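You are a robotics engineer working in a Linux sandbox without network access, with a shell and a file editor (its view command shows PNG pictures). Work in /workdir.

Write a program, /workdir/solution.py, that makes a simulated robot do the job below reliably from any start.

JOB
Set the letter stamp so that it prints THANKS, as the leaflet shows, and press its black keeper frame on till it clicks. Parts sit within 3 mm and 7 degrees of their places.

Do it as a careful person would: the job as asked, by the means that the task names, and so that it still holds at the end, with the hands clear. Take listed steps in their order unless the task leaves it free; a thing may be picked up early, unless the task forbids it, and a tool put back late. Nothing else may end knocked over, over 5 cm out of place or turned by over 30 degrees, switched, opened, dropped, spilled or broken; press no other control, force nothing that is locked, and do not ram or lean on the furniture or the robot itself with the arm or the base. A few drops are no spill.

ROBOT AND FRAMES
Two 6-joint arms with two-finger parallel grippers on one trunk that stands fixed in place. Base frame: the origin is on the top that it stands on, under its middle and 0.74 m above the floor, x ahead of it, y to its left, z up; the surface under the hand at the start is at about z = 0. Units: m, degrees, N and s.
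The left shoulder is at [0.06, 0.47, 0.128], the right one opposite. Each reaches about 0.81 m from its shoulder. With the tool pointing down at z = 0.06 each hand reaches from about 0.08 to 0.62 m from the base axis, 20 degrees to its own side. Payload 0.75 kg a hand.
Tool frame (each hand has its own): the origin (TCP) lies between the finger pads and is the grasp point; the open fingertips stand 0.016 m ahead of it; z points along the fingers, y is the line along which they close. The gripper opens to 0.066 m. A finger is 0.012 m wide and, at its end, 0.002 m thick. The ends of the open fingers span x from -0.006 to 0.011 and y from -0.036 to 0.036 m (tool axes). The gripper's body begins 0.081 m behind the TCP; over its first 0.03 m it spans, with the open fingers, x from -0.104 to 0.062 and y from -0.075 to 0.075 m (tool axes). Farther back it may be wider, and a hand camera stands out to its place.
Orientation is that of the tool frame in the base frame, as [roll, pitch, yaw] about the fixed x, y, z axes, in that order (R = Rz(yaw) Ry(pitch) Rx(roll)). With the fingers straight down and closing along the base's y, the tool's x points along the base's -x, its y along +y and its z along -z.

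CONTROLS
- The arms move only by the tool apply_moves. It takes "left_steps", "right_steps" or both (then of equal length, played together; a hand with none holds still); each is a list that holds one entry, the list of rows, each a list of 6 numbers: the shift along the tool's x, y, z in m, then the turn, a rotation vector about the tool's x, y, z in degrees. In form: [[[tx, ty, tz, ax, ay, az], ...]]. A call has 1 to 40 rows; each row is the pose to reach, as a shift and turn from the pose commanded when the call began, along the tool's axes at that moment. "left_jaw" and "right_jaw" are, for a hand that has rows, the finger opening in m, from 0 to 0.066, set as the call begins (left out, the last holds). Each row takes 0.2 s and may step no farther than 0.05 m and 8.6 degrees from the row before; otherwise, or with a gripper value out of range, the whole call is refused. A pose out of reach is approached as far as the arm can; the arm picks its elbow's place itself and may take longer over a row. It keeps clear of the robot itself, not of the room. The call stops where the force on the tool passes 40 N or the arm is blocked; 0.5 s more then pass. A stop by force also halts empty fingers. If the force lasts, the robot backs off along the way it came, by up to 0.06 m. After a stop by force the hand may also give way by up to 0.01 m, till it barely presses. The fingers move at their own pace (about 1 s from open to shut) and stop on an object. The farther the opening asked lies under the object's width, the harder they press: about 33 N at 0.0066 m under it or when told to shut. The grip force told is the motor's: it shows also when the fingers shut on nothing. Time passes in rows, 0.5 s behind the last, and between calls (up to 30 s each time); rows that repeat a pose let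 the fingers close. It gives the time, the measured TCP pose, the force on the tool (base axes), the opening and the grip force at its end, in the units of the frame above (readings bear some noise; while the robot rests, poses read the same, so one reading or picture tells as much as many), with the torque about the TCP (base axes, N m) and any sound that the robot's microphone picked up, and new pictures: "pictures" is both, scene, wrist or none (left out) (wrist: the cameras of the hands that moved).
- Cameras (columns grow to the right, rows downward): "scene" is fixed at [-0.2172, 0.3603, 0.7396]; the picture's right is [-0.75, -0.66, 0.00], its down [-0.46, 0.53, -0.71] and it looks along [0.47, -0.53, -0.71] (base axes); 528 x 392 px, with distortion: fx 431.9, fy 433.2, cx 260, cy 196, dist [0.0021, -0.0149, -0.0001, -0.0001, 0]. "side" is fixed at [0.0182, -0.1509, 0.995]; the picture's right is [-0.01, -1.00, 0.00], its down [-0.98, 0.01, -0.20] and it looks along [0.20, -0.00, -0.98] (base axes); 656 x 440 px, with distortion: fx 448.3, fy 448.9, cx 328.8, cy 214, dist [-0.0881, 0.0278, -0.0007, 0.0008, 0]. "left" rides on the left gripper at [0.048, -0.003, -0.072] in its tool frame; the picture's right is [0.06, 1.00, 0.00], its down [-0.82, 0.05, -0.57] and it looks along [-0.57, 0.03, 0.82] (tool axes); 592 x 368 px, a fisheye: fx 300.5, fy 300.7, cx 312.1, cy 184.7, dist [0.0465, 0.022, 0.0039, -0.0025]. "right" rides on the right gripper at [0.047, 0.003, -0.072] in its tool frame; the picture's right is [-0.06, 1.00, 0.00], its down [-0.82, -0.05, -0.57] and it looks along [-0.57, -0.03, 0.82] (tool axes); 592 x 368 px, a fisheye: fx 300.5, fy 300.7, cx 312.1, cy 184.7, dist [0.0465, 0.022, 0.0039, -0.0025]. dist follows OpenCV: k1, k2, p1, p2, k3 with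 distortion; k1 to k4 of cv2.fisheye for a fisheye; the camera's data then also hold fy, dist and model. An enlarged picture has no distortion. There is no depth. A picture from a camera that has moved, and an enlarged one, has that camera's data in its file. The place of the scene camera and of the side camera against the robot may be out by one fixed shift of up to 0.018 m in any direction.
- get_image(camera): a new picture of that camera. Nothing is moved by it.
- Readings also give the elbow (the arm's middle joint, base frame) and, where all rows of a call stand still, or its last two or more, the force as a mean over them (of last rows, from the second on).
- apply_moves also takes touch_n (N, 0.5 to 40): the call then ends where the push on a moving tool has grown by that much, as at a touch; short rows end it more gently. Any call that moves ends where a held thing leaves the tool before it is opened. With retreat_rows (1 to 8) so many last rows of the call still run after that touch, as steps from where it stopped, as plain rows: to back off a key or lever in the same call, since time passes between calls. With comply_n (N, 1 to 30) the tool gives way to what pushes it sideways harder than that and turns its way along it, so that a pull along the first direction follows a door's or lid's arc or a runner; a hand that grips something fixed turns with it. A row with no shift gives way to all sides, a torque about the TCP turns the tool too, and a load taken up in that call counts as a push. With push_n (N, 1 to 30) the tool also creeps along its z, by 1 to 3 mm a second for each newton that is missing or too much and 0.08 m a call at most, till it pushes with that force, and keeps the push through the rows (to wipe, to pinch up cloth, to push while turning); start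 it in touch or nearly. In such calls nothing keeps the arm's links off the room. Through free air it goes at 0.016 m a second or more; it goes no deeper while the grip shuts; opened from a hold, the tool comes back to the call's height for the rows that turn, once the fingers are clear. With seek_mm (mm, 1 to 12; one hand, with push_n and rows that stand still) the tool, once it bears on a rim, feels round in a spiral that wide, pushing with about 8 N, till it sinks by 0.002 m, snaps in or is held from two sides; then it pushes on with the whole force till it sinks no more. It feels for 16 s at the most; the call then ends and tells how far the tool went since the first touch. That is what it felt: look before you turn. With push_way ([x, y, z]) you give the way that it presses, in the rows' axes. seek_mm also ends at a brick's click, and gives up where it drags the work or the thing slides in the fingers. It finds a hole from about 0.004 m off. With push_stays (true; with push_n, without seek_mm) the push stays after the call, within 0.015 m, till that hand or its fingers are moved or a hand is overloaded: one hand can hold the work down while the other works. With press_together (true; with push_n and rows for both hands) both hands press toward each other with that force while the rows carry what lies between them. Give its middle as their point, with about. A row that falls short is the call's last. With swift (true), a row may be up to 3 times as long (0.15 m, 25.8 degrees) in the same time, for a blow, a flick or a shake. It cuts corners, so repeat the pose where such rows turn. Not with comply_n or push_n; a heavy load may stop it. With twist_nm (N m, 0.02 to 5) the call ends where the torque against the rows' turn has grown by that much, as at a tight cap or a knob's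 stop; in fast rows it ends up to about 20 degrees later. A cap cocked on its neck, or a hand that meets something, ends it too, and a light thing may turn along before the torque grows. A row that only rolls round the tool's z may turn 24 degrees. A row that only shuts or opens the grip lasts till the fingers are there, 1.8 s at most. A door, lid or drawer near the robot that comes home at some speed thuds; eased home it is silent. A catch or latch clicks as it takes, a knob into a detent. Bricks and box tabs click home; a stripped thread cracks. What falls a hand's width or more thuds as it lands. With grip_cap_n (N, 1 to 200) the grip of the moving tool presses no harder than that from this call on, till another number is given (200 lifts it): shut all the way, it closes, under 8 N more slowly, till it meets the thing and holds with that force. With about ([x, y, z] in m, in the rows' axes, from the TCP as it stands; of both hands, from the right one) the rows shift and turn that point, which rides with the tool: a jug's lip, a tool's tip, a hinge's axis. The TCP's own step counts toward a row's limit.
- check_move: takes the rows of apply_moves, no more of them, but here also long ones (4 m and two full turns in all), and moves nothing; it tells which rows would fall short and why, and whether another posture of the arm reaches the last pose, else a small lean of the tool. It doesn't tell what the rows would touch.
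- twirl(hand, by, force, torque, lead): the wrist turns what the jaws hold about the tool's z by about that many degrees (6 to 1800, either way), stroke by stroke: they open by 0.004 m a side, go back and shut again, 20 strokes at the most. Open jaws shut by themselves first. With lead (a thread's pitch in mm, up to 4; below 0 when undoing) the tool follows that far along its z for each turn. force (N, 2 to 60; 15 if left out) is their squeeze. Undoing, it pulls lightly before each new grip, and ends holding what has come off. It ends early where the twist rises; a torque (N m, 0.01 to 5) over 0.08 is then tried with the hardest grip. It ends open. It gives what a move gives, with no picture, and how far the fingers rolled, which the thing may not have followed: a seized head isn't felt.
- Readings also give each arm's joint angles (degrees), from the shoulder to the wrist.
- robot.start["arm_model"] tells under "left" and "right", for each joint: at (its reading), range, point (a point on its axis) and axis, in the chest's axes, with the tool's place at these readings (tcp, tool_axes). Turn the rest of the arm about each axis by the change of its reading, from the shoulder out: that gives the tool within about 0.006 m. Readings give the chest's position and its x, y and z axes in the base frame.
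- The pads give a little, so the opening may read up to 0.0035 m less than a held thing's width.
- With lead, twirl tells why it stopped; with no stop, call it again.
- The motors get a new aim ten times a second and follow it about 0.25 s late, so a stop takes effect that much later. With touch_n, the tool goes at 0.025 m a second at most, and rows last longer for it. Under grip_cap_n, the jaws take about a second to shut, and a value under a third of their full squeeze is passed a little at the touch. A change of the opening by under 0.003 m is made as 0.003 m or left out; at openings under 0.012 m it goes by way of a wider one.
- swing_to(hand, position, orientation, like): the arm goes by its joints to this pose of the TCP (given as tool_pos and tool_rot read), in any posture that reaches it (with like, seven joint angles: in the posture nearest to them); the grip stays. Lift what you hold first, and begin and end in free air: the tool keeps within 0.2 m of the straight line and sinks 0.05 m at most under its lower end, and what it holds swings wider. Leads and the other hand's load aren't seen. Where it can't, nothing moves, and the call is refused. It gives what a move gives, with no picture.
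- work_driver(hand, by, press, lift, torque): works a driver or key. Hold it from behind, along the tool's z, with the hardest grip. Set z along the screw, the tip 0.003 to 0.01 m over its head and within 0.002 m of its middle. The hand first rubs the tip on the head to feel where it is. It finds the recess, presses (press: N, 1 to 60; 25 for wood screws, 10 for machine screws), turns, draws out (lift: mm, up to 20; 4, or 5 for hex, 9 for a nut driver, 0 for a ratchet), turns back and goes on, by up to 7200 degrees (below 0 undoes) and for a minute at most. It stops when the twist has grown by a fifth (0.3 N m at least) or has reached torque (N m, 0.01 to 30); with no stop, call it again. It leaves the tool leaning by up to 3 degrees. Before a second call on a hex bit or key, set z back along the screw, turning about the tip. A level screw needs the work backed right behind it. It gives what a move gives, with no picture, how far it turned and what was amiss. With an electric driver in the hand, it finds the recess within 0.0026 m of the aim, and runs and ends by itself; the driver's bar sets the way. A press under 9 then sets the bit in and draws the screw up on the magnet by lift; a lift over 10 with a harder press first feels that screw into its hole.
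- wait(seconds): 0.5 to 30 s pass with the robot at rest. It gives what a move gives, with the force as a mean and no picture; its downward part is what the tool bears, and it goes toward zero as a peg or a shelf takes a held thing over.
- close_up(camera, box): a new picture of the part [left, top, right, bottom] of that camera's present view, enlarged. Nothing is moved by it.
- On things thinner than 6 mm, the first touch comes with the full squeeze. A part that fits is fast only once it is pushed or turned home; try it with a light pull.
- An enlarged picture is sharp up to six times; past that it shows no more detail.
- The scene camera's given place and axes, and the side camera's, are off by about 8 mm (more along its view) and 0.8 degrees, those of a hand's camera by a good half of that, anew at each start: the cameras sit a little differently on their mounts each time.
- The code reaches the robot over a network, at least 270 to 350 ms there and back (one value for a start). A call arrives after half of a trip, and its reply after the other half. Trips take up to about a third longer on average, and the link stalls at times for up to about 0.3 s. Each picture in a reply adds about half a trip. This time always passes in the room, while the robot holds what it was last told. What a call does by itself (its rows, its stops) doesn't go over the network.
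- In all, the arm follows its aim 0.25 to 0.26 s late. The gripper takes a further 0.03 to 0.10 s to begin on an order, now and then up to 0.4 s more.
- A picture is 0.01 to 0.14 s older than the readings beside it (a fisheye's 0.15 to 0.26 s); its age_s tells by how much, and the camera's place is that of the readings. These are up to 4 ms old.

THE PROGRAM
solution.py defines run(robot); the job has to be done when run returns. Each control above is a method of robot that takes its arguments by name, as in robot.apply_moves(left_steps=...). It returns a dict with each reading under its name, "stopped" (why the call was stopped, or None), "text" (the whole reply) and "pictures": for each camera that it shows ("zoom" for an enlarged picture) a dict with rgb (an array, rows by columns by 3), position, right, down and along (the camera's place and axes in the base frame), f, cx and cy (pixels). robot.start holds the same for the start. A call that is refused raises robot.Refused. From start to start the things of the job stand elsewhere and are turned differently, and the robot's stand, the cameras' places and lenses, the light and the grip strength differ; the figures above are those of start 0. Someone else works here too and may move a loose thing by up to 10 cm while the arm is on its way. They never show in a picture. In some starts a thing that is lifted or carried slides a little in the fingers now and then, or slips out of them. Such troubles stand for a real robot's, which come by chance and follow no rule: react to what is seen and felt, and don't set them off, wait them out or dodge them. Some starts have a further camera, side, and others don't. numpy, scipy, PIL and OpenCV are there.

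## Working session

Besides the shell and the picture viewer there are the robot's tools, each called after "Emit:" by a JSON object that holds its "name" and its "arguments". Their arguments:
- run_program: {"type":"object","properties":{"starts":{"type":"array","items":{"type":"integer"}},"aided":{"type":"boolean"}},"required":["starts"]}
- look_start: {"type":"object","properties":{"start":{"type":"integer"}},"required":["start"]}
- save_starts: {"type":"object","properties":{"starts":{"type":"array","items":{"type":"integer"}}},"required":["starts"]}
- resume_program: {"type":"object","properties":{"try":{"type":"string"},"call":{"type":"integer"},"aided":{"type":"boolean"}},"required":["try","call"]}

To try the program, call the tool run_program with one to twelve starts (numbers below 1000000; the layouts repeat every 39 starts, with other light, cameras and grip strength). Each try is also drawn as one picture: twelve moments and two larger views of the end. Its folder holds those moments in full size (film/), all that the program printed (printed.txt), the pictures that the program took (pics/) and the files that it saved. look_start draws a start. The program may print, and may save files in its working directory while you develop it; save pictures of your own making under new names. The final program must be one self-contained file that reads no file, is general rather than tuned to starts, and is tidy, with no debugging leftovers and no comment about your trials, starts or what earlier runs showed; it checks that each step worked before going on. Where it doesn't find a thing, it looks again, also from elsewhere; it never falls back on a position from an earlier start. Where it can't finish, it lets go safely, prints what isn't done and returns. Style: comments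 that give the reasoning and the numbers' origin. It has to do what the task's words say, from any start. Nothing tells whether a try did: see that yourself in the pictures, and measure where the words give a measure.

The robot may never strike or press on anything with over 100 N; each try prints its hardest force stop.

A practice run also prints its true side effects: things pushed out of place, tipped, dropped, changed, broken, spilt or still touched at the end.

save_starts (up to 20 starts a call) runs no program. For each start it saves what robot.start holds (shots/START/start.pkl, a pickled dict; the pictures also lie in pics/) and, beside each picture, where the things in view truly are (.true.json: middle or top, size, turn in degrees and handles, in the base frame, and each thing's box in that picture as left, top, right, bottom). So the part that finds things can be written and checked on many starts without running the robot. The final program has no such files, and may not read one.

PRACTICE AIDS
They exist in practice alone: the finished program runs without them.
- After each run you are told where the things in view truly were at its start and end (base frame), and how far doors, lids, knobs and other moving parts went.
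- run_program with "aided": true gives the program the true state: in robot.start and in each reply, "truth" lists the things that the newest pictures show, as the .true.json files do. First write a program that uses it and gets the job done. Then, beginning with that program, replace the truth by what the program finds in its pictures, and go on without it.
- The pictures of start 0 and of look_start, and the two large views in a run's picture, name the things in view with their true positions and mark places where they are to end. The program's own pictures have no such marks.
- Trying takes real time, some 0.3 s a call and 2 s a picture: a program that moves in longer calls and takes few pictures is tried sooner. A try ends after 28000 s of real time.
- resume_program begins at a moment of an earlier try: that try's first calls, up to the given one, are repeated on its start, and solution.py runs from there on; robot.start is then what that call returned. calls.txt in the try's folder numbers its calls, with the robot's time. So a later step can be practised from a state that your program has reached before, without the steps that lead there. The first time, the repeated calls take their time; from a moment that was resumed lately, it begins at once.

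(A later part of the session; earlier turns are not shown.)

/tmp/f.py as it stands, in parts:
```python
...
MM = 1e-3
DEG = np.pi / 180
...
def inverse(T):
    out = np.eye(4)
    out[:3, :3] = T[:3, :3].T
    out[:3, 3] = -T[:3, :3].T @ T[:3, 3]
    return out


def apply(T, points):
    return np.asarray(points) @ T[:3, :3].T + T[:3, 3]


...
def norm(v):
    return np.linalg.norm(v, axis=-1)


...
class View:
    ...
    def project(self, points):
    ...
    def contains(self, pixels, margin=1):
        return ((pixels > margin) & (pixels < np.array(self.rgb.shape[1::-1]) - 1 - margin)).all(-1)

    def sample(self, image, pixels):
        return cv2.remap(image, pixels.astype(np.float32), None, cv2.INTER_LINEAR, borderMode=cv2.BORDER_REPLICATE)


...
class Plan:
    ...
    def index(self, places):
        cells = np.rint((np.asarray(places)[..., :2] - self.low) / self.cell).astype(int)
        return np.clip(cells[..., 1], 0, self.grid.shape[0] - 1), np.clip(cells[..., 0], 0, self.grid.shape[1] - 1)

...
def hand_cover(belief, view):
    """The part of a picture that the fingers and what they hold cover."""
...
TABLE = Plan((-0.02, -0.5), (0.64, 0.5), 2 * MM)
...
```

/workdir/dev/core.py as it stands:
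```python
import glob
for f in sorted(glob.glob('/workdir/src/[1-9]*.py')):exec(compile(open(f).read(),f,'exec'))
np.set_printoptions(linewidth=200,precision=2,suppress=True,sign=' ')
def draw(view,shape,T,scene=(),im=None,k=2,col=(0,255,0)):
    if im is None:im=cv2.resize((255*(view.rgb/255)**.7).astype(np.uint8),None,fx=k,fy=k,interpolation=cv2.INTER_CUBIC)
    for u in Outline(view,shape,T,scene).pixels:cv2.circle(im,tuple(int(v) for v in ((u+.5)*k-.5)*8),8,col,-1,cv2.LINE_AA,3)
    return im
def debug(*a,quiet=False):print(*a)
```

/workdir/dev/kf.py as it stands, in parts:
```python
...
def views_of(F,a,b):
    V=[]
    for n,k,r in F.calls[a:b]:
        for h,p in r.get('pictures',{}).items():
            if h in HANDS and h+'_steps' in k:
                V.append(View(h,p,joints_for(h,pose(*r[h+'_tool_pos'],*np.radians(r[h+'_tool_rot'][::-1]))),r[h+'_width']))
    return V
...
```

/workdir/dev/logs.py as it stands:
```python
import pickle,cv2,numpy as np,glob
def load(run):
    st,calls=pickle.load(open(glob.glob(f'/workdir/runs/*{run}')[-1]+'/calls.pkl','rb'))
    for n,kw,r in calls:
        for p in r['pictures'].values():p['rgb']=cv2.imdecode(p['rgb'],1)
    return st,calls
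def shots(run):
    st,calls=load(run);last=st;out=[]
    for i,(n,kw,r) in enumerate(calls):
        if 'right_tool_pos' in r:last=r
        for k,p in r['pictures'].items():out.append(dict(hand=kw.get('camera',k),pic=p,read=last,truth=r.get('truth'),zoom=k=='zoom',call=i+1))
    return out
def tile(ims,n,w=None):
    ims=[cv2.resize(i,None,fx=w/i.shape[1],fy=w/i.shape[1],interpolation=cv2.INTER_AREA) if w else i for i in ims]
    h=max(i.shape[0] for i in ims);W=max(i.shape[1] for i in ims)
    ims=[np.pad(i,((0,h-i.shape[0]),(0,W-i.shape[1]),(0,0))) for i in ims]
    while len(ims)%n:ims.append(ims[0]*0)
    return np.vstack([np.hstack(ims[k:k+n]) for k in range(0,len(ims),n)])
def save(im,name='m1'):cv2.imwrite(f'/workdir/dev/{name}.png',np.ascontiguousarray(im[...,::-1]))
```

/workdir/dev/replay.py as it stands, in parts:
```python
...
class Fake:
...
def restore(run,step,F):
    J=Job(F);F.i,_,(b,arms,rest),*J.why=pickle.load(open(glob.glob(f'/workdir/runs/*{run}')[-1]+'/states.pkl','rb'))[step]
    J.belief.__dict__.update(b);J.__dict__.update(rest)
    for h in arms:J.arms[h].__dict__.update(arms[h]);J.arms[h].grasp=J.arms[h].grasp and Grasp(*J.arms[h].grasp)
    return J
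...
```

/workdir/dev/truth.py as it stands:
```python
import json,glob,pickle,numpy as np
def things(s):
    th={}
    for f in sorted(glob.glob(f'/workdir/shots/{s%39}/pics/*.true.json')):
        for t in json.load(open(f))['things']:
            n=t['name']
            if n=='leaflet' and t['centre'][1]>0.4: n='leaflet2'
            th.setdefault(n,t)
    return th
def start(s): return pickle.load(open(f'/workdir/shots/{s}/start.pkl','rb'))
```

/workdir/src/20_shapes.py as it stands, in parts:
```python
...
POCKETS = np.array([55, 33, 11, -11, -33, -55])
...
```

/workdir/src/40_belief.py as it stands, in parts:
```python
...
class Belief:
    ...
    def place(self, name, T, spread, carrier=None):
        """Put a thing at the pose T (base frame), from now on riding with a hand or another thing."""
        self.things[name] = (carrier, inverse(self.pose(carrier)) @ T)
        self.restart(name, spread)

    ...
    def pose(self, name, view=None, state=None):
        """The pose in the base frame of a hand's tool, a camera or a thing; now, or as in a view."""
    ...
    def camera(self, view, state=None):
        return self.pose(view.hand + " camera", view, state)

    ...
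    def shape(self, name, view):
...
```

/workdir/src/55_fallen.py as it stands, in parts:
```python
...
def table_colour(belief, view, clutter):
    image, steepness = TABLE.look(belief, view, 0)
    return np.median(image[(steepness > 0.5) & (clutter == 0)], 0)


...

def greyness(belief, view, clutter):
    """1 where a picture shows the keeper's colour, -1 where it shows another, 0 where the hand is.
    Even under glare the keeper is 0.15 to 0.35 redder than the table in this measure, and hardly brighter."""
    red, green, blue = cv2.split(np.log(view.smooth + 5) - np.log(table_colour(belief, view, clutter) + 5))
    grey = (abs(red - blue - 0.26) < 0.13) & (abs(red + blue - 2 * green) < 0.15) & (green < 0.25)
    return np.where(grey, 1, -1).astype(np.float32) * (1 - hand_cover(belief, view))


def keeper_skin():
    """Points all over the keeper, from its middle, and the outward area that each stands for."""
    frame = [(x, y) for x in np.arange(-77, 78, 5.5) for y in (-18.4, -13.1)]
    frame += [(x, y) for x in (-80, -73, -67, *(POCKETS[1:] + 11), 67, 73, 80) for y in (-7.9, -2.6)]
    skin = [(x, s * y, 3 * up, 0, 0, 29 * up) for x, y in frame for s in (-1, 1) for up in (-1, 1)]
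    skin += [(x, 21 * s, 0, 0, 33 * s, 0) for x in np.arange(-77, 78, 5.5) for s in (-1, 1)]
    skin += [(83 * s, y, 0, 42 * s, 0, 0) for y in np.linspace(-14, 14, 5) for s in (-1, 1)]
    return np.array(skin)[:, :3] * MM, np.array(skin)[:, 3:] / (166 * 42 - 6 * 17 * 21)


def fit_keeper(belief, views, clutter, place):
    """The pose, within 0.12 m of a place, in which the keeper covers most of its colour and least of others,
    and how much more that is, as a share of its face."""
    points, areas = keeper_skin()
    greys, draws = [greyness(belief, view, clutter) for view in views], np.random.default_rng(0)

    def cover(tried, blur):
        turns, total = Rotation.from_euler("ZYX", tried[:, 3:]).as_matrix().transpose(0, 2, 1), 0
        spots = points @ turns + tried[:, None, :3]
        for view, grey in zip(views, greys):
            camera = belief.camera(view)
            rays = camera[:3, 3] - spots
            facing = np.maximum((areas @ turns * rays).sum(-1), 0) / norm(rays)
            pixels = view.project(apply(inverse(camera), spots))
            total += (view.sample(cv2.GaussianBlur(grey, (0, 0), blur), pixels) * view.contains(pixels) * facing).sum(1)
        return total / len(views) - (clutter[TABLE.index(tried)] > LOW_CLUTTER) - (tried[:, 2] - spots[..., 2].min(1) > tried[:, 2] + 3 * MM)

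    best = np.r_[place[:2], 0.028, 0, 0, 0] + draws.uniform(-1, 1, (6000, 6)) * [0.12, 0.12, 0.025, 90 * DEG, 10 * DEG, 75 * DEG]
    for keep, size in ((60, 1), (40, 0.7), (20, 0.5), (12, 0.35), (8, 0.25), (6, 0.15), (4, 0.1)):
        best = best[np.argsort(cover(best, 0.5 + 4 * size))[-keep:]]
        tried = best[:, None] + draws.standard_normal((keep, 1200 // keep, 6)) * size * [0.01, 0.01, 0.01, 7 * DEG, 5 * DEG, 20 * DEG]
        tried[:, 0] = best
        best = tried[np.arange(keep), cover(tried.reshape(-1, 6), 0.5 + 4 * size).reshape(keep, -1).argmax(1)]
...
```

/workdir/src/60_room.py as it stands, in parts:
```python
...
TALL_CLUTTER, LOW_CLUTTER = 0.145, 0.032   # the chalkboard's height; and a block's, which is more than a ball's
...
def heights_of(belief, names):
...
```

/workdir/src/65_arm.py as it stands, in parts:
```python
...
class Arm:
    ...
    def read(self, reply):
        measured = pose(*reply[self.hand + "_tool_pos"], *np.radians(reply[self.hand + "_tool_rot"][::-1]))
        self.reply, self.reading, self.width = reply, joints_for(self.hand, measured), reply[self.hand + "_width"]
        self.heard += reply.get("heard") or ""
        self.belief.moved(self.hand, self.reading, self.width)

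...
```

```bash
cd /workdir; cat src/65_arm.py src/68_plan.py; cat dev/kf.py
```

```text
# ---------------------------------------------------------------- moving an arm

class Setback(Exception):
    """A step went wrong in a way that a fresh look and another go may mend."""
    weight = 1


class Blocked(Setback):
    """The arm ran into something, which must not be tried as often."""
    weight = 5


class Lost(Setback):
    def __init__(self, name, fallen=False):
        super().__init__(f"{name} is not where it was")
        self.name, self.fallen = name, fallen


class Askew(Setback):
    def __init__(self, name):
        super().__init__(f"it can't be seen how {name} sits in the fingers")


def in_rows(start, end):
    """Even steps from one pose to another, none beyond what a row may go (0.05 m and 8.6 degrees)."""
    twist = to_twist(inverse(start) @ end)
    count = int(max(norm(twist[:3]) / 0.048, norm(twist[3:]) / (8.2 * DEG))) + 1
    return [start @ from_twist(twist * (k + 1) / count) for k in range(count)]


class Arm:
    """Takes true tool poses and tells the motors what gets them there, allowing for the joints' errors,
    their sag and their friction. A joint stops short of its aim, so it is led in the way it goes."""

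    COMPLIANCE = np.array([0, 0.21, 0.17, 0.7, 0.7, 0]) * DEG      # a joint's give for each N m

    def __init__(self, robot, belief, hand):
        self.robot, self.belief, self.hand = robot, belief, hand
        self.grasp, self.heard = None, ""
        self.read(robot.start)
        self.lose_track()

    def read(self, reply):
        measured = pose(*reply[self.hand + "_tool_pos"], *np.radians(reply[self.hand + "_tool_rot"][::-1]))
        self.reply, self.reading, self.width = reply, joints_for(self.hand, measured), reply[self.hand + "_width"]
        self.heard += reply.get("heard") or ""
        self.belief.moved(self.hand, self.reading, self.width)

    def lose_track(self):
        """At the start and after a stop, the commanded pose is known only to be near the measured one."""
        self.aim, self.goal = tool_pose(self.hand, self.reading), self.reading
        self.way, self.trim, self.aim_known = np.zeros(6), np.zeros(6), False

    @property
    def pose(self):
        return self.belief.pose(self.hand)

    @property
    def held(self):
        return [name for name in self.belief.things if self.belief.carrier(name) == self.hand]

    def readings_for(self, T):
        return joints_for(self.hand, T, least_bend=12 * DEG) - self.belief.joint_errors(self.hand)

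    def aim_for(self, q, way):
        # Degrees of sag and play, fitted to slow moves of each joint in both directions.
        fore = FOREARM * np.sin(q[1] + q[2])
        reach = fore + UPPER_ARM * np.sin(q[1]) + ELBOW_OFFSET * np.cos(q[1])
        sag = np.array([0, 2.6 * reach, 1.6 * fore, 0, 0, 0]) * DEG
        play = np.array([0.4, 1.7 * reach, 0.65, 0.15, 0.22, 0.35]) * DEG
        return tool_pose(self.hand, q + way * (play + self.trim) - sag)

    def send(self, aims, jaw=None, **options):
        if jaw is not None:
            options[self.hand + "_jaw"] = float(jaw)
        aims = [T for start, end in zip([self.aim] + aims, aims) for T in in_rows(start, end)]
        for first in range(0, len(aims), 40):
            part = aims[first:first + 40]
            rows = [(to_twist(inverse(self.aim) @ T) / [1, 1, 1, DEG, DEG, DEG]).tolist() for T in part]
            try:
                self.read(self.robot.apply_moves(**{self.hand + "_steps": [rows]}, **options))
                self.aim, stopped = part[-1], self.reply["stopped"]
            except self.robot.Refused as why:
                stopped = str(why)
            if stopped:
                self.lose_track()
                raise Blocked(stopped) if "force" in stopped or "blocked" in stopped else Setback(stopped)

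    def follow(self, postures, **options):
        """Go through postures, given as joint readings, and come to rest at the last."""
        way, aims = np.zeros(6), []
        for q in postures:
            going = abs(q - self.goal) > 0.05 * DEG
            way, self.goal = np.where(going, np.sign(q - self.goal), way), np.where(going, q, self.goal)
            aims.append(self.aim_for(q, way))
        # The joints that bear no weight would creep on under their lead, so it is taken off them.
        self.goal, self.way = postures[-1], way * [0, 1, 1, 0, 1, 0]
        self.send(aims + [aims[-1], self.aim_for(self.goal, self.way)], **options)
        return way

    def line(self, start, goal, step=0.025):
        return [self.readings_for(T) for T in path_between(self.hand, start, goal, step)]

    def travel(self, corners, jaw=None):
        """Go through tool poses, pausing at each so that no corner is cut, to one in free air."""
        postures, last = [], self.pose
        for T in corners:
            if norm(to_twist(inverse(last) @ T)) > MM or not postures:
                postures += self.line(last, T)
                postures.append(postures[-1])
            last = T
        self.trim = np.zeros(6)
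        self.follow(postures[:-1], jaw=jaw)
        if not self.aim_known:      # a swing is the one move that takes an absolute pose
            with suppress(self.robot.Refused):
                angles = Rotation.from_matrix(self.aim[:3, :3]).as_euler("xyz", degrees=True)
                self.robot.swing_to(hand=self.hand, position=self.aim[:3, 3].tolist(), orientation=angles.tolist(),
                                    like=self.reply[self.hand + "_joint angles"])
                self.aim_known = True
            self.follow([self.goal])

    def rise(self, dz, step=0.012, **options):
        """Straight up or down from the last goal."""
        start = tool_pose(self.hand, self.goal + self.belief.joint_errors(self.hand))
        self.follow(self.line(start, raised(start, dz), step), **options)

    def press(self, *forces):
        """Push on what the tool rests on with each force in turn; gives the force read at the end. Each joint
        is wound up by its own share of the load, since merely aiming lower would also push the work aside."""
        heights = np.array([tool_pose(self.hand, self.goal + 1e-4 * unit)[2, 3] for unit in np.eye(6)])
        levers = (tool_pose(self.hand, self.goal)[2, 3] - heights) / 1e-4
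        self.send([self.aim_for(self.goal + self.COMPLIANCE * levers * force, self.way) for force in forces + forces[-1:] * 2])
        return self.reply[self.hand + "_ft_force"][2]

    def miss(self, goal, points):
        """How far some points of the tool (tool's frame) lie sideways of their goals, at most."""
        return norm((apply(self.pose, points) - apply(goal, points))[:, :2]).max()

    def settle(self, goal, top, within, points=PADS):
        """Come down on a goal from the height top, again until the readings agree. Small moves only stick
        and slip, but a whole approach repeats to 0.3 mm, so each one is trimmed by the last one's miss."""
        above = at_height(goal, top)
        run_up = self.readings_for(above) - np.array([0.7, 0, 0, 0.5, 0, 0.9]) * DEG
        for gain in (0.7, 0.4, 0.3, 0.3):
            up = at_height(self.pose, top)
            postures = self.line(self.pose, up) + self.line(up, above) + [run_up] * 2 + [self.readings_for(above)] * 2
            way = self.follow(postures + self.line(above, goal, 0.01))
            if self.miss(goal, points) < within:
                return
            self.trim = np.clip(self.trim + gain * way * (self.goal - self.reading), -DEG, DEG)

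    def grip(self, opening):
        self.send([self.aim], jaw=opening)

    def look(self):
        self.send([self.aim], pictures="wrist")
        return View(self.hand, self.reply["pictures"][self.hand], self.reading, self.width, self.held)

    def look_closer(self, view, name):
        """An enlarged picture of a thing that a view has just shown."""
        pixels = view.project(apply(self.belief.seen_from(view, name), np.vstack(SHAPES[name].corners)))
        size = np.array(view.rgb.shape[1::-1])
        box = np.r_[np.clip(pixels.min(0) - 30, 0, size - 100), np.clip(pixels.max(0) + 30, 100, size)]
        picture = self.robot.close_up(camera=self.hand, box=[int(v) for v in box])["pictures"]["zoom"]
        return View(self.hand, picture, self.reading, self.width, self.held)


# ---------------------------------------------------------------- choosing grasps

Grasp = namedtuple("Grasp", "cost hand pose width crosswise")      # pose: the tool's in the thing's frame
Leg = namedtuple("Leg", "cost grasp target")
NO_WAY = Leg(np.inf, None, None)

FINGERTIPS = np.array([[-0.3, 0, 15.5], [9.5, 0, 15.5]]) * MM
SPARE = 11 * MM                        # the fingers open this much wider than a thing


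def grasps_of(places, widths, pitches=range(-40, 41, 10)):
    """Grasps at places (x, z, cost), closing crosswise (along the thing's y) and, with a second width,
    lengthwise. The tool may lean about the line along which it closes, by over 30 degrees as a last resort."""
    return [Grasp(cost + 0.05 * (pitch < 0) + 4 * (abs(pitch) > 30), hand,
                  pose(x * MM, 0, z * MM, (90 * way + turn) * DEG, pitch * DEG) @ DOWN @ pose(*-PAD), width * MM, way == 0)
            for hand in HANDS for x, z, cost in places for way, width in enumerate(widths) for turn in (0, 180)
            for pitch in pitches]


# The fingertips end 5 mm over a block's flange, so they clear the mount when it is seated.
GRASPS = dict.fromkeys(WORD, grasps_of([(0, 18.5, 0), (0, 24, 1.5)], (19, 15)))
# Turning a fallen block by a quarter, the hand leans about half of that before and half after.
RIGHTING = [grasp._replace(cost=grasp.cost + back, pose=grasp.pose @ pose(z=-3 * back * MM)) for back in (0, 1)
            for grasp in grasps_of([(0, 18.5, 0), (0, 22, 1)], (19, 15), (-55, -48, -40, -30, -15, 0, 15, 30, 40, 48, 55))]
# They end 7 mm under the thin keeper, so it can slide some way without falling, or else just over what it lies on.
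# Where there is no room beside it, it is taken through its windows, by the middle rung.
GRASPS["keeper"] = grasps_of([(0, -2.5, 0), (0, 0.5, 0.7)], (42,)) + grasps_of([(0, 5.5, 1.5), (0, 7, 3)], (42, 5))
# The keeper is pressed with the open fingers astride the letters: in the middle and, failing that, toward either
# end. These poses are in the mount's frame and stand about 6 mm over the keeper's rails.
PRESSES = [grasps_of([(x, 41.5, abs(x - places[0]) / 15) for x in places], (19,))
           for places in ((0, -22, 22, -44, 44), (44, 22), (-44, -22))]


# Where a thing may be set down on its way: the stretch of table that both arms reach.
STOPS = [(x, y) for x in (0.15, 0.19, 0.23, 0.27) for y in (-0.16, -0.1, -0.05, 0.0, 0.05, 0.1)]
STOP_COST = 3.0


def cheapest(options):
    return sorted((option for option in options if option.cost < np.inf), key=lambda option: option.cost)


def overhang(tool):
    """How high over its place a thing must be let go for the fingertips to stay clear; tool is in the thing's frame."""
    return max(0.0, 0.7 * MM - apply(tool, FINGERTIPS)[:, 2].min())


def strained(obstacles, T, grasps, letting_go=False):
    """The grasps that can be had on a thing at T, cheapest first, with the strain there added to their cost."""
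    def strain(grasp):
        return obstacles.strain(grasp.hand, raised(T @ grasp.pose, letting_go and overhang(grasp.pose)), grasp.width + SPARE)
    return cheapest(grasp._replace(cost=grasp.cost + strain(grasp)) for grasp in grasps)


def grips(obstacles, T, grasps):
    """Those grasps in which the fingers close on nothing else, such as the mount under the keeper."""
    return [g for g in strained(obstacles, T, grasps) if obstacles.strain(g.hand, T @ g.pose, g.width) < np.inf]


def best_leg(obstacles, grasps, targets, letting_go=True):
    legs = [Leg(grasp.cost, grasp, T) for T in targets for grasp in strained(obstacles, T, grasps, letting_go)]
    return (cheapest(legs) + [NO_WAY])[0]


def lies_free(obstacles, name, T):
    """Whether a thing set down at T has bare table under it and for 8 mm round it."""
    low, high = (f(np.vstack(SHAPES[name].corners), 0) for f in (np.min, np.max))
    within = np.mgrid[low[0]:high[0]:0.004, low[1]:high[1]:0.004, 0:high[2]:0.008].reshape(3, -1).T
    return not obstacles.wide[TABLE.index(apply(T, within))].any()


def free_stops(obstacles, name):
    stops = [pose(x, y, 0, yaw * DEG) for x, y in STOPS for yaw in range(0, 360, 45)]
    return [T for T in stops if lies_free(obstacles, name, T)]


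def plan_carry(obstacles, name, grasps, seats):
    """The first leg of the best way to seat a thing, beginning with one of some grasps: straight there, or by
    way of a stop on the table where the other arm takes it over or it is taken another way round.
    Only a crosswise grasp leaves the fingers room between the letters."""
    best = best_leg(obstacles, [g for g in grasps if g.crosswise], seats)
    if best.cost > STOP_COST:
        off_table = [g for g in GRASPS[name] if g.crosswise and not overhang(g.pose)]
        last = cheapest(g for T in seats for g in strained(obstacles, T, off_table))[:24]
        for stop in free_stops(obstacles, name):
            first = best_leg(obstacles, grasps[:12], [stop])
            if first.cost + STOP_COST < best.cost:
                cost = first.cost + STOP_COST + best_leg(obstacles, last, [stop], letting_go=False).cost
                best = first._replace(cost=cost) if cost < best.cost else best
    return best


def lowest(T):
    """The height of a fallen block's lowest corner."""
    return apply(T, np.vstack(FALLEN.corners))[:, 2].min()


def grounded(T):
    """A fallen block with the same tilt, but on the table at the origin and squared to the axes."""
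    level = min(T[:3, 0], T[:3, 1], key=lambda axis: abs(axis[2]))
    return inverse(pose(*apply(T, BLOCK_MIDDLE)[:2], lowest(T), np.arctan2(level[1], level[0]))) @ T


def squared(T):
    """A tilted block, turned flat onto the side that faces down most."""
    up = max(*np.eye(3), *-np.eye(3), key=lambda axis: T[2, :3] @ axis)
    angle = np.arccos(min(1.0, T[2, :3] @ up))
    return T @ from_twist([0, 0, 0, *np.cross(up, T[2, :3]) / np.sinc(angle / np.pi)])


def plan_righting(obstacles, name, T, held=None):
    """The first leg of the best way to stand up the block at T. Where that can't be done at once, it is taken by its
    sides or its ends and laid down with more room and the handier way round; one on its head is laid on its side."""
    stops = free_stops(obstacles, name)
    best = best_leg(obstacles, held or strained(obstacles, T, RIGHTING)[:16], stops)
    if best is not NO_WAY:
        return best
    lying, pitches = [squared(T)], (-20, 0, 20)
    if T[2, 2] < -0.6:
        lying, pitches = [squared(T @ pose(pitch=np.pi / 2)), squared(T @ pose(roll=np.pi / 2))], (-50, -40, 40, 50)
    size = np.ptp(apply(grounded(T), np.vstack(FALLEN.corners)), axis=0) / MM
    above = grasps_of([(0, size[2] / 2 + rise, rise / 2) for rise in (0, 3, 6)], (size[1] + 2, size[0] + 2), pitches)
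    grasps = held or strained(obstacles, T, [g._replace(pose=inverse(grounded(T)) @ g.pose) for g in above])[:8]
    targets = [stop @ grounded(flat) for flat in lying for stop in stops]
    legs = cheapest(best_leg(obstacles, grasps, [target]) for target in targets if lies_free(obstacles, name, target))
    return min(legs[:48], key=lambda leg: leg.cost + best_leg(obstacles, RIGHTING, [leg.target], False).cost, default=NO_WAY)


def seats_of(mount, name):
    """The poses in which a letter or the keeper is right on a mount."""
    seat = pose(z=MOUNT_TOP) if name == "keeper" else pose(POCKETS[WORD.index(name)] * MM, 0, MOUNT_TOP - POCKET_DEPTH)
    either_way = name == "keeper" or name in SAME_UPSIDE_DOWN
    return [mount @ seat @ pose(yaw=yaw) for yaw in ((0, np.pi) if either_way else (0,))]
"""kf.py run step first last: fit the fallen keeper in the views between two calls"""
from replay import *
import core,sys,time
core.debug=lambda *a,**k:None
def views_of(F,a,b):
    V=[]
    for n,k,r in F.calls[a:b]:
        for h,p in r.get('pictures',{}).items():
            if h in HANDS and h+'_steps' in k:
                V.append(View(h,p,joints_for(h,pose(*r[h+'_tool_pos'],*np.radians(r[h+'_tool_rot'][::-1]))),r[h+'_width']))
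    return V
def eul(T):return T[:3,3].round(4)*1000,np.degrees(Rotation.from_matrix(T[:3,:3]).as_euler('ZYX')).round(1)
def kfit(run,step,a,b):
    F=Fake(run);J=restore(run,step,F);B=J.belief;V=views_of(F,a,b)[-6:];place=B.pose('keeper')[:2,3]
    for v in V:B.moved(v.hand,v.joints,v.width)
    t=time.time();T,c=fit_keeper(B,V,J.clutter,place);print(run,step,len(V),'cover %.2f'%c,*eul(T),'%.1fs'%(time.time()-t))
    J.found('keeper',T,spread_of(2,3,5,2));sh=[]
    for v in V:
        B.loosen('keeper',spread_of(.3,.5,.5,.2));sh.append(B.fit(v,'keeper').share);B.observe(v,'keeper',least=.4)
    print('   ',np.round(sh,2),*eul(B.pose('keeper')));ims=[]
    for v in V[::2]:
        k=3;S=B.seen_from(v,'keeper');im=draw(v,SHAPES['keeper'],inverse(B.camera(v))@T,B.scene(v,'keeper'),k=k,col=(255,0,0));draw(v,SHAPES['keeper'],S,B.scene(v,'keeper'),im,k=k)
        g=cv2.resize(np.dstack([(greyness(B,v,J.clutter)*127+128).astype(np.uint8)]*3),None,fx=k,fy=k)
        u=np.clip(v.project(S[:3,3])*k,270,np.array(im.shape[1::-1])-270).astype(int);ims+=[x[u[1]-270:u[1]+270,u[0]-270:u[0]+270] for x in(im,g)[:2 if v is V[0] else 1]]
    return ims
if __name__=='__main__':
    a=sys.argv[1:];ims=[]
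    while a:ims+=kfit(a[0],a[1],int(a[2]),int(a[3]));a=a[4:]
    save(tile(ims,4,370))
```

```bash
cd /workdir/dev; cat replay.py; cat mk.sh; ls; ls ../runs | tail -60 | tr '\n' ' '
```

```text
from sv import *
import core,copy
class End(BaseException):pass
class Fake:
    class Refused(Exception):pass
    def __init__(s,run,stop=10**9):s.start,s.calls=load(run);s.i=0;s.stop=min(stop,len(s.calls))
    def __getattr__(s,n):
        def f(**kw):
            if s.i>=s.stop:raise End
            m,k,r=s.calls[s.i];s.i+=1
            if m!=n or ('pictures' in kw)!=('pictures' in k):print('diverged at',s.i,m,n);raise End
            return r
        return f
CUR=[None,None]
def restore(run,step,F):
    J=Job(F);F.i,_,(b,arms,rest),*J.why=pickle.load(open(glob.glob(f'/workdir/runs/*{run}')[-1]+'/states.pkl','rb'))[step]
    J.belief.__dict__.update(b);J.__dict__.update(rest)
    for h in arms:J.arms[h].__dict__.update(arms[h]);J.arms[h].grasp=J.arms[h].grasp and Grasp(*J.arms[h].grasp)
    return J
def play(run,step=None,stop=10**9,one=False):
    F=Fake(run,stop);J=restore(run,step,F) if step else Job(F);CUR[:]=J,F
    try:
        if step and J.why:
            w=getattr(core,J.why[0][0])('x');w.__dict__.update(J.why[0][1]);J.recover(w)
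        J.do(J.to_do[0]) if one else J.work()
    except End:pass
    except Exception as e:
        import traceback;print('EXC',traceback.format_exc()[-400:])
    return J,F
U=np.array([MM,MM,MM,DEG,DEG,DEG])

def state_of(J):
    arms={h:{k:({a:b for a,b in v.items() if a!='pictures'} if k=='reply' else tuple(v) if k=='grasp' and v else v) for k,v in A.__dict__.items() if k not in('robot','belief')} for h,A in J.arms.items()}
    return copy.deepcopy((J.belief.__dict__,arms,{k:v for k,v in J.__dict__.items() if k not in('robot','belief','arms')}))
def restate(run):
    S={};do=Job.do
    def do2(J,step):S.setdefault(step,(CUR[1].i,CUR[1].i,state_of(J)));do(J,step)
    Job.do=do2;play(run);Job.do=do
    pickle.dump(S,open(glob.glob(f'/workdir/runs/*{run}')[-1]+'/states.pkl','wb'));return {k:v[0] for k,v in S.items()}
#!/bin/sh
# development build: mk.sh [run step] restores the program's state before that step (for resume_program)
cd /workdir; cat src/[1-9]*.py dev/rec.py > solution.py
[ -n "$1" ] && echo "RESUME=('$1','$2')" >> solution.py && python3 -c "
import pickle;print('resume at call',pickle.load(open('runs/$1/states.pkl','rb'))['$2'][1])"
python3 -m py_compile solution.py
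an4.py
an5.py
an6.py
base.py
c1.py
c2.py
cmpfit.py
colstat.py
core.py
cov.py
d1.py
e1.py
e2.py
e3.py
e4.py
ed.py
final.py
final_041.py
fing.py
fing2.py
fitlog
fits.py
holds.py
holds2.py
holds3.py
holds4.py
holds5.py
holds6.py
holds7.py
holds8.py
kf.py
lay.py
lay.txt
let.py
lm.py
logs.py
lstat.py
m1.png
m2.png
m_block.py
m_block2.py
m_mount.py
map.py
mc.py
mc2.py
meas.py
mk.sh
mont.py
patches.pkl
pics.py
pl.py
plot.py
reach.py
rec.py
refit.py
replay.py
runpics.py
src_021
src_030
src_033
src_039
sv.py
svall.py
sym.py
sym2.py
t.py
t2.py
truth.py
031_start174 031_start175 031_start176 031_start177 032_start178 032_start179 032_start180 032_start181 032_start182 032_start183 032_start184 032_start185 032_start186 032_start187 032_start188 032_start189 033_start190 033_start191 033_start192 033_start193 033_start194 033_start207 033_start212 033_start221 034_start159 034_start162 034_start184 035_start162 036_start162 037_start162 038_start159 039_start184 040_start159 041_start1003 041_start10784 041_start11905 041_start12999 041_start2017 041_start3058 041_start4111 041_start5206 041_start6333 041_start7420 041_start8547 041_start9661 042_start12999 042_start4111 043_start19500 043_start23832 043_start28165 043_start32498 043_start36833 043_start41167 043_start45499 043_start49832 043_start54164 043_start58496 043_start62828 044_start41167 044_start45499 
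```

```bash
cd /workdir/dev; cat > kv.py <<'EOF'
from kf import *
ims=[]
for run,step,a,b in (('034_start184','r268',268,285),('034_start162','r250',250,267)):
    F=Fake(run);J=restore(run,step,F);B=J.belief;V=views_of(F,a,b)[-6:]
    for v in V[::2]:
        ims.append(v.rgb.astype(np.uint8))
save(tile(ims,3,500))
EOF
python3 kv.py
```

```text
(no output)
```

View /workdir/dev/m1.png

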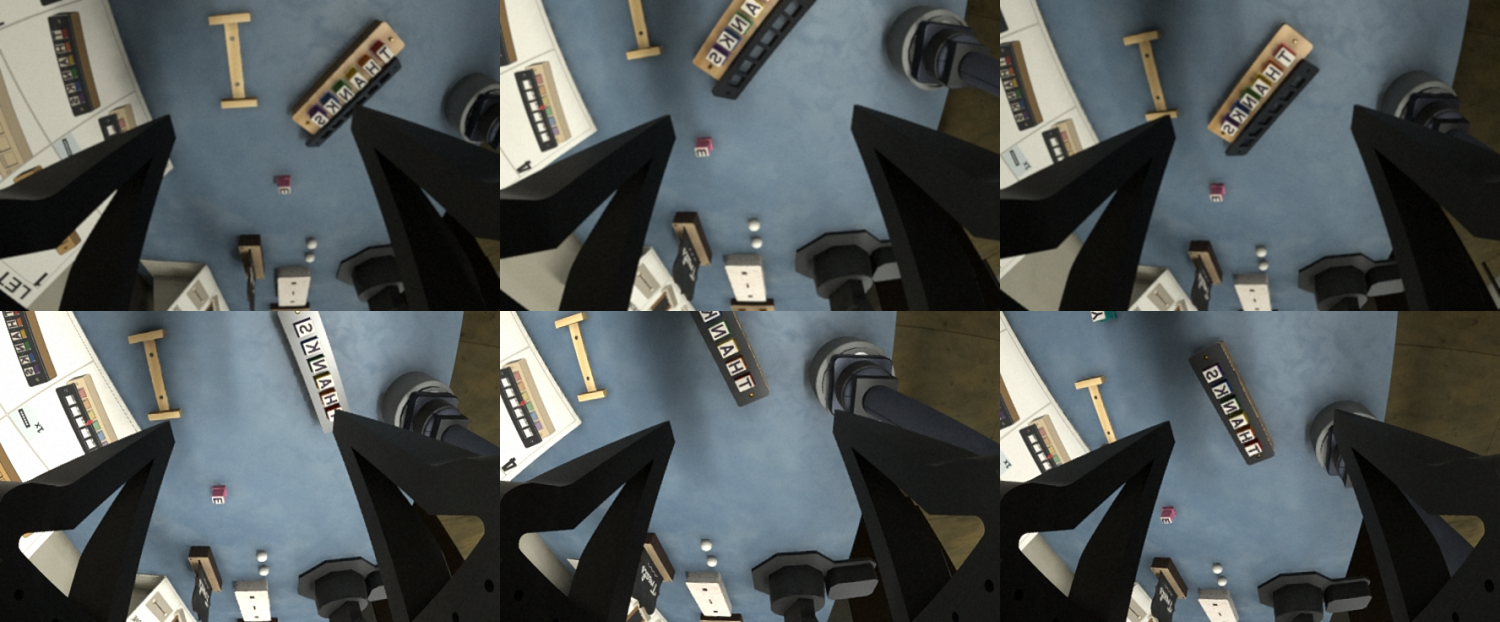

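```bash
cd /workdir/dev; cat rec.py; cat sv.py | head -60; cat ../runs/043_start41167/printed.txt | tail; ls ../runs/043_start41167 ../runs/043_start41167/pics | head -30
```

```text
# ---- development recorder (not part of the final program)
import pickle as _pickle, time as _time, traceback as _tb, builtins as _b, copy as _copy
class _Rec:
    def __init__(s,r):s._r=r;s.start=r.start;s.Refused=r.Refused;s.calls=[];s.states={};s.base=0
    def __getattr__(s,n):
        def f(**kw):
            r=getattr(s._r,n)(**kw)
            ex={k:v for k,v in r.items() if k not in('text','pictures','truth','stops so far','stopped') and not k.startswith(('left_','right_','chest','clock','right joints allow','left joints allow')) and v is not None}
            if ex and n not in('close_up','get_image','check_move'):debug('#',n,str(ex)[:220],quiet=ex==s.__dict__.get('ex'))
            s.ex=ex
            e=dict(r);e['pictures']={k:dict(p,rgb=cv2.imencode('.png',p['rgb'])[1]) for k,p in r.get('pictures',{}).items()}
            s.calls.append((n,kw,e));return r
        return f
def print(*a):_b.print(REC.base+len(REC.calls),*a)
LOG=[]
def debug(*a,quiet=False):
    LOG.append(' '.join(map(str,(REC.base+len(REC.calls),*a))))
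    if not quiet:print(*a)
def _state(J):
    arms={h:{k:({a:b for a,b in v.items() if a!='pictures'} if k=='reply' else tuple(v) if k=='grasp' and v else v) for k,v in A.__dict__.items() if k not in('robot','belief')} for h,A in J.arms.items()}
    return _copy.deepcopy((J.belief.__dict__,arms,{k:v for k,v in J.__dict__.items() if k not in('robot','belief','arms')}))
def _restore(J,st):
    b,arms,rest=_copy.deepcopy(st);J.belief.__dict__.update(b);J.__dict__.update(rest)
    for h in arms:J.arms[h].__dict__.update(arms[h]);J.arms[h].grasp=J.arms[h].grasp and Grasp(*J.arms[h].grasp)
_do,_init=Job.do,Job.__init__
def _do2(J,step):
    REC.states.setdefault(step,(len(REC.calls),REC.base+len(REC.calls),_state(J)));_do(J,step)
_rec=Job.recover
def _rec2(J,why):
    if not globals().get('RESUME') or len(REC.calls):REC.states['r%d'%(REC.base+len(REC.calls))]=(len(REC.calls),REC.base+len(REC.calls),_state(J),(type(why).__name__,why.__dict__))
    _rec(J,why)
Job.recover=_rec2
def _init2(J,robot):
    _init(J,robot)
    if globals().get('RESUME'):
        _,REC.base,st,*why=_pickle.load(open('/workdir/runs/%s/states.pkl'%RESUME[0],'rb'))[RESUME[1]];_restore(J,st);J.belief.__dict__.setdefault('fallen',set())
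        if why:
            w=globals()[why[0][0]]('x');w.__dict__.update(why[0][1]);REC.states['r0']=(0,REC.base,_state(J),why[0]);J.recover(w)
_send=Arm.send;_plan={};_rng=np.random.default_rng()
def _send2(A,aims,jaw=None,**o):
    for name in A.held:
        if name in globals().get('DROPS',()):
            left=_plan.setdefault(name,[int(_rng.integers(*DROPS[name][:2])),DROPS[name][2] if DROPS[name][2:] else 1])
            if left[0]>=0 and len(aims)>left[0] and jaw is None and not o:
                k=left[0];_send(A,aims[:k] or [A.aim]);left[1]-=1;left[0]=int(_rng.integers(*DROPS[name][:2])) if left[1] else -1;debug('DROP',name,A.belief.pose(name)[:3,3].round(3))
                _send(A,aims[k:k+3],jaw=A.grasp.width+.006);_send(A,[A.aim],jaw=0);A.lose_track();raise Setback('the held thing left the tool')
            if left[0]>=0:left[0]=max(0,left[0]-len(aims))
    _send(A,aims,jaw,**o)
Arm.send=_send2
_run=run
def run(robot):
    global REC
    REC=_Rec(robot);Job.do,Job.__init__=_do2,_init2
    try:_run(REC)
    except Exception:_b.print(" | ".join(l.strip() for l in _tb.format_exc().splitlines() if l.strip()[0] not in "~^")[-420:])
    finally:
        open('log.txt','w').write('\n'.join(LOG)+'\n')
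        _pickle.dump(({k:v for k,v in REC.start.items() if k!='pictures'},REC.calls),open('calls.pkl','wb'));_pickle.dump(REC.states,open('states.pkl','wb'))
from core import *
from logs import *
import truth,time,sys
COL=dict(T='red',H='orange',A='yellow',N='green',K='blue',S='purple',E='pink',Y='teal')
def true_of(r):
    th=truth.things(r);o={L:th.get(c+' letter block') for L,c in COL.items()};o['mount']=th.get('maple stamp mount');o['keeper']=th.get('black keeper frame')
    k=o['keeper']['centre'];o['E']=o['E'] or dict(centre=[k[0]-.057,k[1]+.2],turn=-90);o['Y']=o['Y'] or dict(centre=[k[0]-.057,k[1]-.14],turn=-90)
    return {k:np.r_[t['centre'][:2],[t[a] for a in t if 'turn' in a or 'yaw' in a][0]] for k,t in o.items() if t}
def rd(r,h):return joints_for(h,pose(*r[h+'_tool_pos'],*(np.array(r[h+'_tool_rot'])[::-1]*DEG))),r[h+'_width']
def views(run,B):
    for s in shots(run):
        for h in HANDS:B.moved(h,*rd(s['read'],h))
        yield View(s['hand'],s['pic'],*rd(s['read'],s['hand']))
FP=[]
if __name__=='__main__':
  for r in (2,5,35,37):
    B=Belief();tr=true_of(r);ims=[];print('start',r)
    for i,v in zip(range(7),views(f'011_start{r}',B)):
        t=time.time();ok=B.observe(v,v.hand);F=find_letters(B,v);line=[]
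        for sc,L,T in F:
            e=norm(T[:2,3]-tr[L][:2])*1e3;s=''
            if e>90 and sc>.62:
                u=v.project(apply(inverse(B.pose(v.hand+' camera',v))@T,[0,0,.029]));FP.append(cv2.putText(cv2.resize(cv2.getRectSubPix(v.rgb.astype(np.uint8),(60,60),tuple(u)),(150,150)),'%s %.2f'%(L,sc),(2,12),0,.45,(255,255,0)))
            if sc>.76 and e<90:
                if L not in B.things:B.place(L,T,spread_of(30,.1,.1,10))
                if L in SAME_UPSIDE_DOWN and T[:3,0]@B.pose(L)[:3,0]<0:T=T@pose(yaw=np.pi)
                f=B.bearing(v,L,T);s='/%.0f'%(f.surprise) if f else '/none'
                if f and f.share>.6 and f.surprise<40:B.absorb(v,L,f)
            if sc>.72:line.append('%s %.2f (%.0f)%s'%(L,sc,e,s))
        print(' ',v.hand[0],ok,'%.1fs'%(time.time()-t),' '.join(line[:8]))
        im=v.rgb.astype(np.uint8);im[hand_cover(B,v)>0,1]+=60;ims.append(im)
    for h in HANDS:print(h,B.joint_errors(h)/DEG,np.sqrt(np.diag(B.spread))[B.slots[h]]/DEG)
    print(' '.join('%s %s'%(L,((B.pose(L)[:2,3]-tr[L][:2])*1e3).round().astype(int)) for L in B.things))
  save(np.vstack([tile([ims[1],ims[4]],2),tile(FP[:24],8,148)]))
keeper: stopped in row 6 (right hand): the held thing left the tool; the commanded pose is now the measured one
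keeper: the fingers closed to 22 mm on keeper
keeper: keeper is not where it was
keeper: keeper is not where it was
keeper: keeper is not where it was
keeper: the fingers closed to 38 mm on keeper
keeper: keeper is not where it was
Stopped, as there is no way to bring keeper to its place. Not done: keeper, click.
../runs/043_start41167:
calls.txt
film
film.png
pics
printed.txt
solution.py

../runs/043_start41167/pics:
000_left.json
000_left.png
000_right.json
000_right.png
000_scene.json
000_scene.png
000_side.json
000_side.png
009_left.json
009_left.png
012_left.json
012_left.png
014_left.json
014_left.png
017_left.json
017_left.png
019_left.json
019_left.png
023_right.json
023_right.png
026_right.json
```

```bash
cd /workdir/dev; cat > kv.py <<'EOF'
from kf import *
import matplotlib; matplotlib.use('Agg')
import matplotlib.pyplot as plt
fig,ax=plt.subplots(4,3,figsize=(13,13))
i=0
for run,step,a,b,c in (('034_start184','r268',268,285,(.208,.001,.02)),('034_start162','r250',250,267,(.155,-.053,.03))):
    F=Fake(run);J=restore(run,step,F);B=J.belief;V=views_of(F,a,b)[-6:]
    for v in (V[2],V[4]) if i==0 else (V[0],V[4]):
        u=np.clip(v.project(apply(inverse(B.camera(v)),np.array(c))),90,np.array(v.rgb.shape[1::-1])-90).astype(int)
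        cr=lambda x:x[u[1]-90:u[1]+90,u[0]-90:u[0]+90]
        r,g,b=cv2.split(np.log(v.smooth+5)-np.log(table_colour(B,v,J.clutter)+5))
        ax[i,0].imshow(cr(v.rgb/255));plt.colorbar(ax[i,1].imshow(cr(g),vmin=-2,vmax=1,cmap='nipy_spectral'));plt.colorbar(ax[i,2].imshow(cr(r-b),vmin=-.3,vmax=.7,cmap='nipy_spectral'));i+=1
plt.tight_layout();plt.savefig('m1.png',dpi=85)
EOF
python3 kv.py
```

```text
Traceback (most recent call last):
  File "/workdir/dev/kv.py", line 2, in <module>
    import matplotlib; matplotlib.use('Agg')
    ^^^^^^^^^^^^^^^^^
ModuleNotFoundError: No module named 'matplotlib'
```

```bash
cd /workdir/dev; cat > kv.py <<'EOF'
from kf import *
ims=[];i=0
def cm(x,lo,hi):return cv2.applyColorMap((np.clip((x-lo)/(hi-lo),0,1)*255).astype(np.uint8),cv2.COLORMAP_TURBO)[...,::-1].copy()
for run,step,a,b,c in (('034_start184','r268',268,285,(.208,.001,.02)),('034_start162','r250',250,267,(.155,-.053,.03))):
    F=Fake(run);J=restore(run,step,F);B=J.belief;V=views_of(F,a,b)[-6:]
    for v in (V[2],V[4]) if i==0 else (V[0],V[4]):
        u=np.clip(v.project(apply(inverse(B.camera(v)),np.array(c))),90,np.array(v.rgb.shape[1::-1])-90).astype(int)
        cr=lambda x:cv2.resize(x[u[1]-90:u[1]+90,u[0]-90:u[0]+90],(360,360))
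        r,g,b=cv2.split(np.log(v.smooth+5)-np.log(table_colour(B,v,J.clutter)+5))
        ims+=[cr(v.rgb.astype(np.uint8)),cr(cm(g,-2,1)),cr(cm(r-b,-.3,.7)),cr(cm(r+b-2*g,-.3,.3))];i+=1
for k in (1,2,3):ims[k][-12:]=cm(np.tile(np.linspace(0,1,360),(12,1)),0,1)
save(tile(ims,4,300))
EOF
python3 kv.py
```

```text
(no output)
```

View /workdir/dev/m1.png

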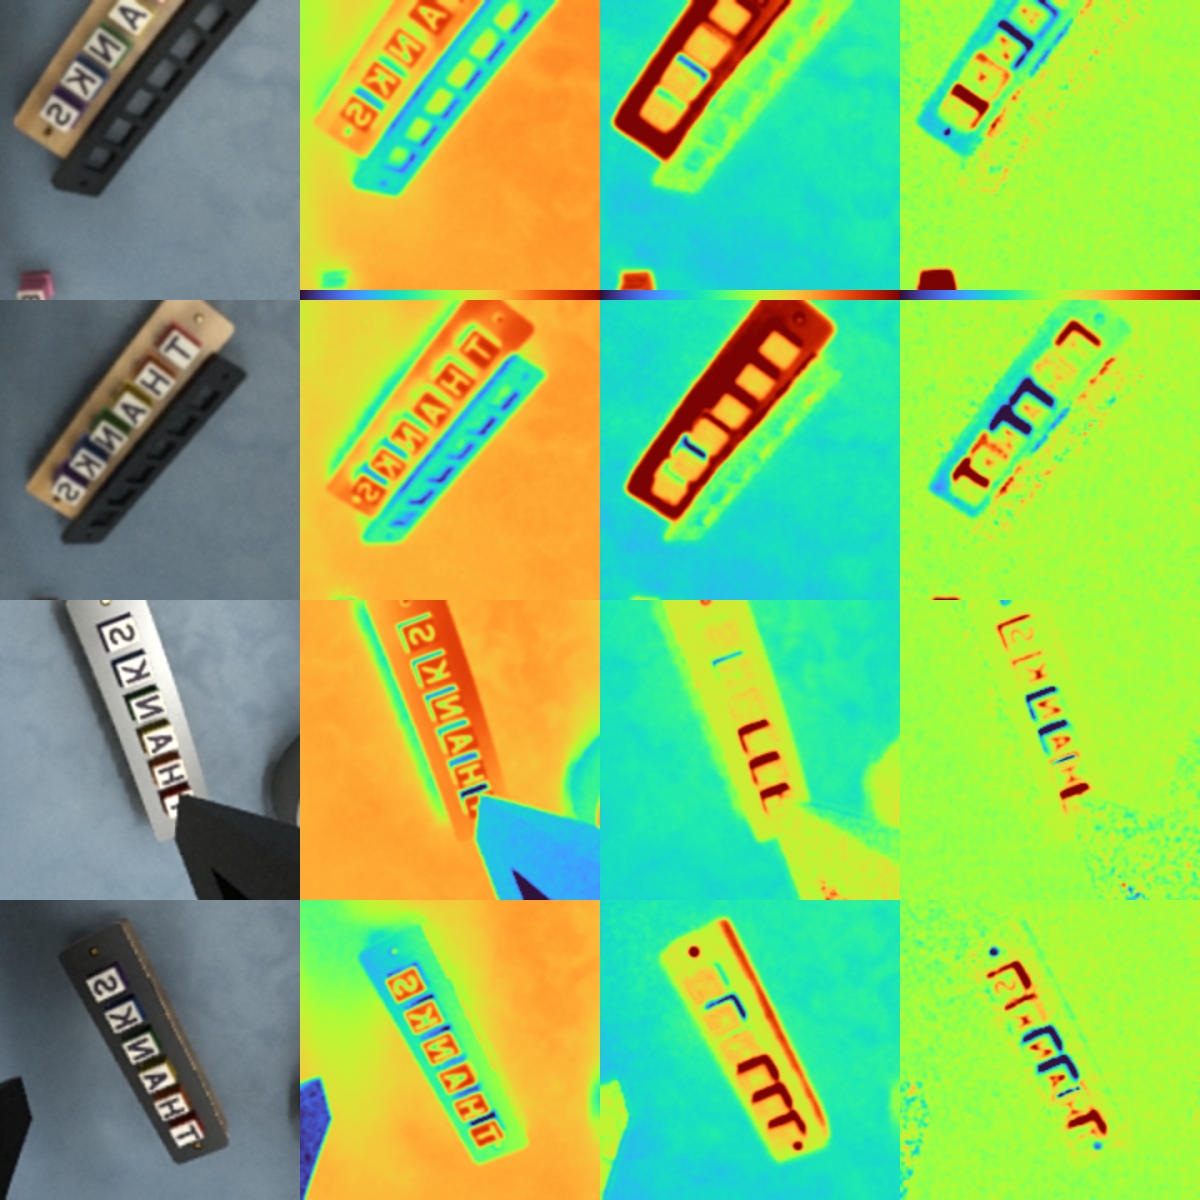

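```bash
cd /workdir/dev; cat ed.py; python3 - <<'EOF'
s=open('/workdir/src/55_fallen.py').read()
i=s.index('def greyness(')
s=s[:i]+'''def greyness(belief, view, clutter):
    """1 where a picture shows the keeper's colour: very dark, or as grey things are, 0.15 to 0.4 redder than the table.
    0 where it can't be told (glare is as white as a letter's face, and the hand is black), -1 elsewhere."""
    red, green, blue = cv2.split(np.log(view.smooth + 5) - np.log(table_colour(belief, view, clutter) + 5))
    grey = (abs(red + blue - 2 * green) < 0.15) & (red - blue < 0.4) & ((red - blue > 0.15) | (green < -0.9))
    return np.where(grey, green < 0.1, -1).astype(np.float32) * (1 - hand_cover(belief, view))


# Points in the keeper's middle plane: on its rails, rungs and ends; and beside it and in its windows.
ON_KEEPER = [(x, y) for x in range(-77, 78, 11) for y in (-18.5, -13, 13, 18.5)]
ON_KEEPER += [(x, y) for x in (-80, -67, *(POCKETS[1:] + 11), 67, 80) for y in (-7, 0, 7)]
OFF_KEEPER = [(x, y) for x in range(-77, 78, 11) for y in (-25.5, 25.5)]
OFF_KEEPER += [(x, y) for x in (-87.5, *POCKETS, 87.5) for y in (-5, 0, 5)]


def fit_keeper(belief, views, clutter, place):
    """The pose, within 0.12 m of a place, in which the keeper stands out best by its colour, and how well (at most 1).
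    Its edges would not do for this, as the mount has nearly the same."""
    points, count = np.pad(ON_KEEPER + OFF_KEEPER, ((0, 0), (0, 1))) * MM, len(ON_KEEPER)
    ground = heights_of(belief, set(belief.things) - {"keeper"}) + (clutter > LOW_CLUTTER)
    greys, draws = [greyness(belief, view, clutter) for view in views], np.random.default_rng(0)

    def contrast(poses, blur):
        spots, total = points @ poses[:, :3, :3].transpose(0, 2, 1) + poses[:, None, :3, 3], 0
        for view, grey in zip(views, greys):
            local = apply(inverse(belief.camera(view)), spots)
            pixels, rays = view.project(local), belief.camera(view)[:3, 3] - poses[:, :3, 3]
            values = view.sample(cv2.GaussianBlur(grey, (0, 0), blur), pixels) * view.contains(pixels)
            facing = abs((rays * poses[:, :3, 2]).sum(1)) / norm(rays)
            total += (values[:, :count].mean(1) - values[:, count:].mean(1)) / 2 * np.sqrt(facing)
        return total / len(views) - (spots[..., 2] < ground[TABLE.index(spots)])[:, :count].mean(1) / 2

    best = draws.uniform(-1, 1, (8000, 4)) * [0.12, 0.12, 0.025, 90 * DEG] + [*place[:2], 0.028, 0]
    best = np.array([pose(*guess) for guess in best])
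    for keep, size in ((60, 1), (40, 1), (30, 0.7), (20, 0.5), (12, 0.35), (8, 0.25), (6, 0.15), (4, 0.1)):
        best, blur = best[np.argsort(contrast(best, 0.5 + 3 * size))[-keep:]], 0.5 + 3 * size
        twists = draws.standard_normal((1500 // keep, 6)) * size * [15 * MM, 6 * MM, 8 * MM, 25 * DEG, 4 * DEG, 5 * DEG]
        tried = best[:, None] @ np.array([np.eye(4), *map(from_twist, twists)])
        best = tried[np.arange(keep), contrast(np.vstack(tried), blur).reshape(keep, -1).argmax(1)]
    contrasts = contrast(best, 0.5)
    return best[contrasts.argmax()] @ pose(z=-3 * MM), contrasts.max()
'''
open('/workdir/src/55_fallen.py','w').write(s)
EOF
cat core.py | head; python3 kf.py 034_start184 r268 268 285 034_start162 r250 250 267
```

```text
def rep(f,*pairs):
    p='/workdir/src/'+f+'.py';s=open(p).read()
    for a,b in zip(pairs[::2],pairs[1::2]):
        if isinstance(a,tuple):
            i=s.index(a[0]);j=s.index(a[1],i) if a[1] else len(s);s=s[:i]+b+s[j:]
        else:
            assert s.count(a)==1,(f,a,s.count(a));s=s.replace(a,b)
    open(p,'w').write(s)
import glob
for f in sorted(glob.glob('/workdir/src/[1-9]*.py')):exec(compile(open(f).read(),f,'exec'))
np.set_printoptions(linewidth=200,precision=2,suppress=True,sign=' ')
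def draw(view,shape,T,scene=(),im=None,k=2,col=(0,255,0)):
    if im is None:im=cv2.resize((255*(view.rgb/255)**.7).astype(np.uint8),None,fx=k,fy=k,interpolation=cv2.INTER_CUBIC)
    for u in Outline(view,shape,T,scene).pixels:cv2.circle(im,tuple(int(v) for v in ((u+.5)*k-.5)*8),8,col,-1,cv2.LINE_AA,3)
    return im
def debug(*a,quiet=False):print(*a)
034_start184 r268 6 cover 0.38 [ 210.2    4.7   15.3] [ 48.7  -0.  -40.2] 3.2s
    [ 0.94  0.7   0.98  0.97  0.88  0.82] [ 212.1    2.9   12.9] [ 49.4  -0.1 -43.7]
034_start162 r250 6 cover 0.43 [157.2 -58.9  42.5] [-70.2   0.8   1.4] 3.1s
    [ 0.96  0.97  0.82  0.78  0.86  0.9 ] [157.  -52.6  30.3] [-70.3   0.8  -1.8]
```

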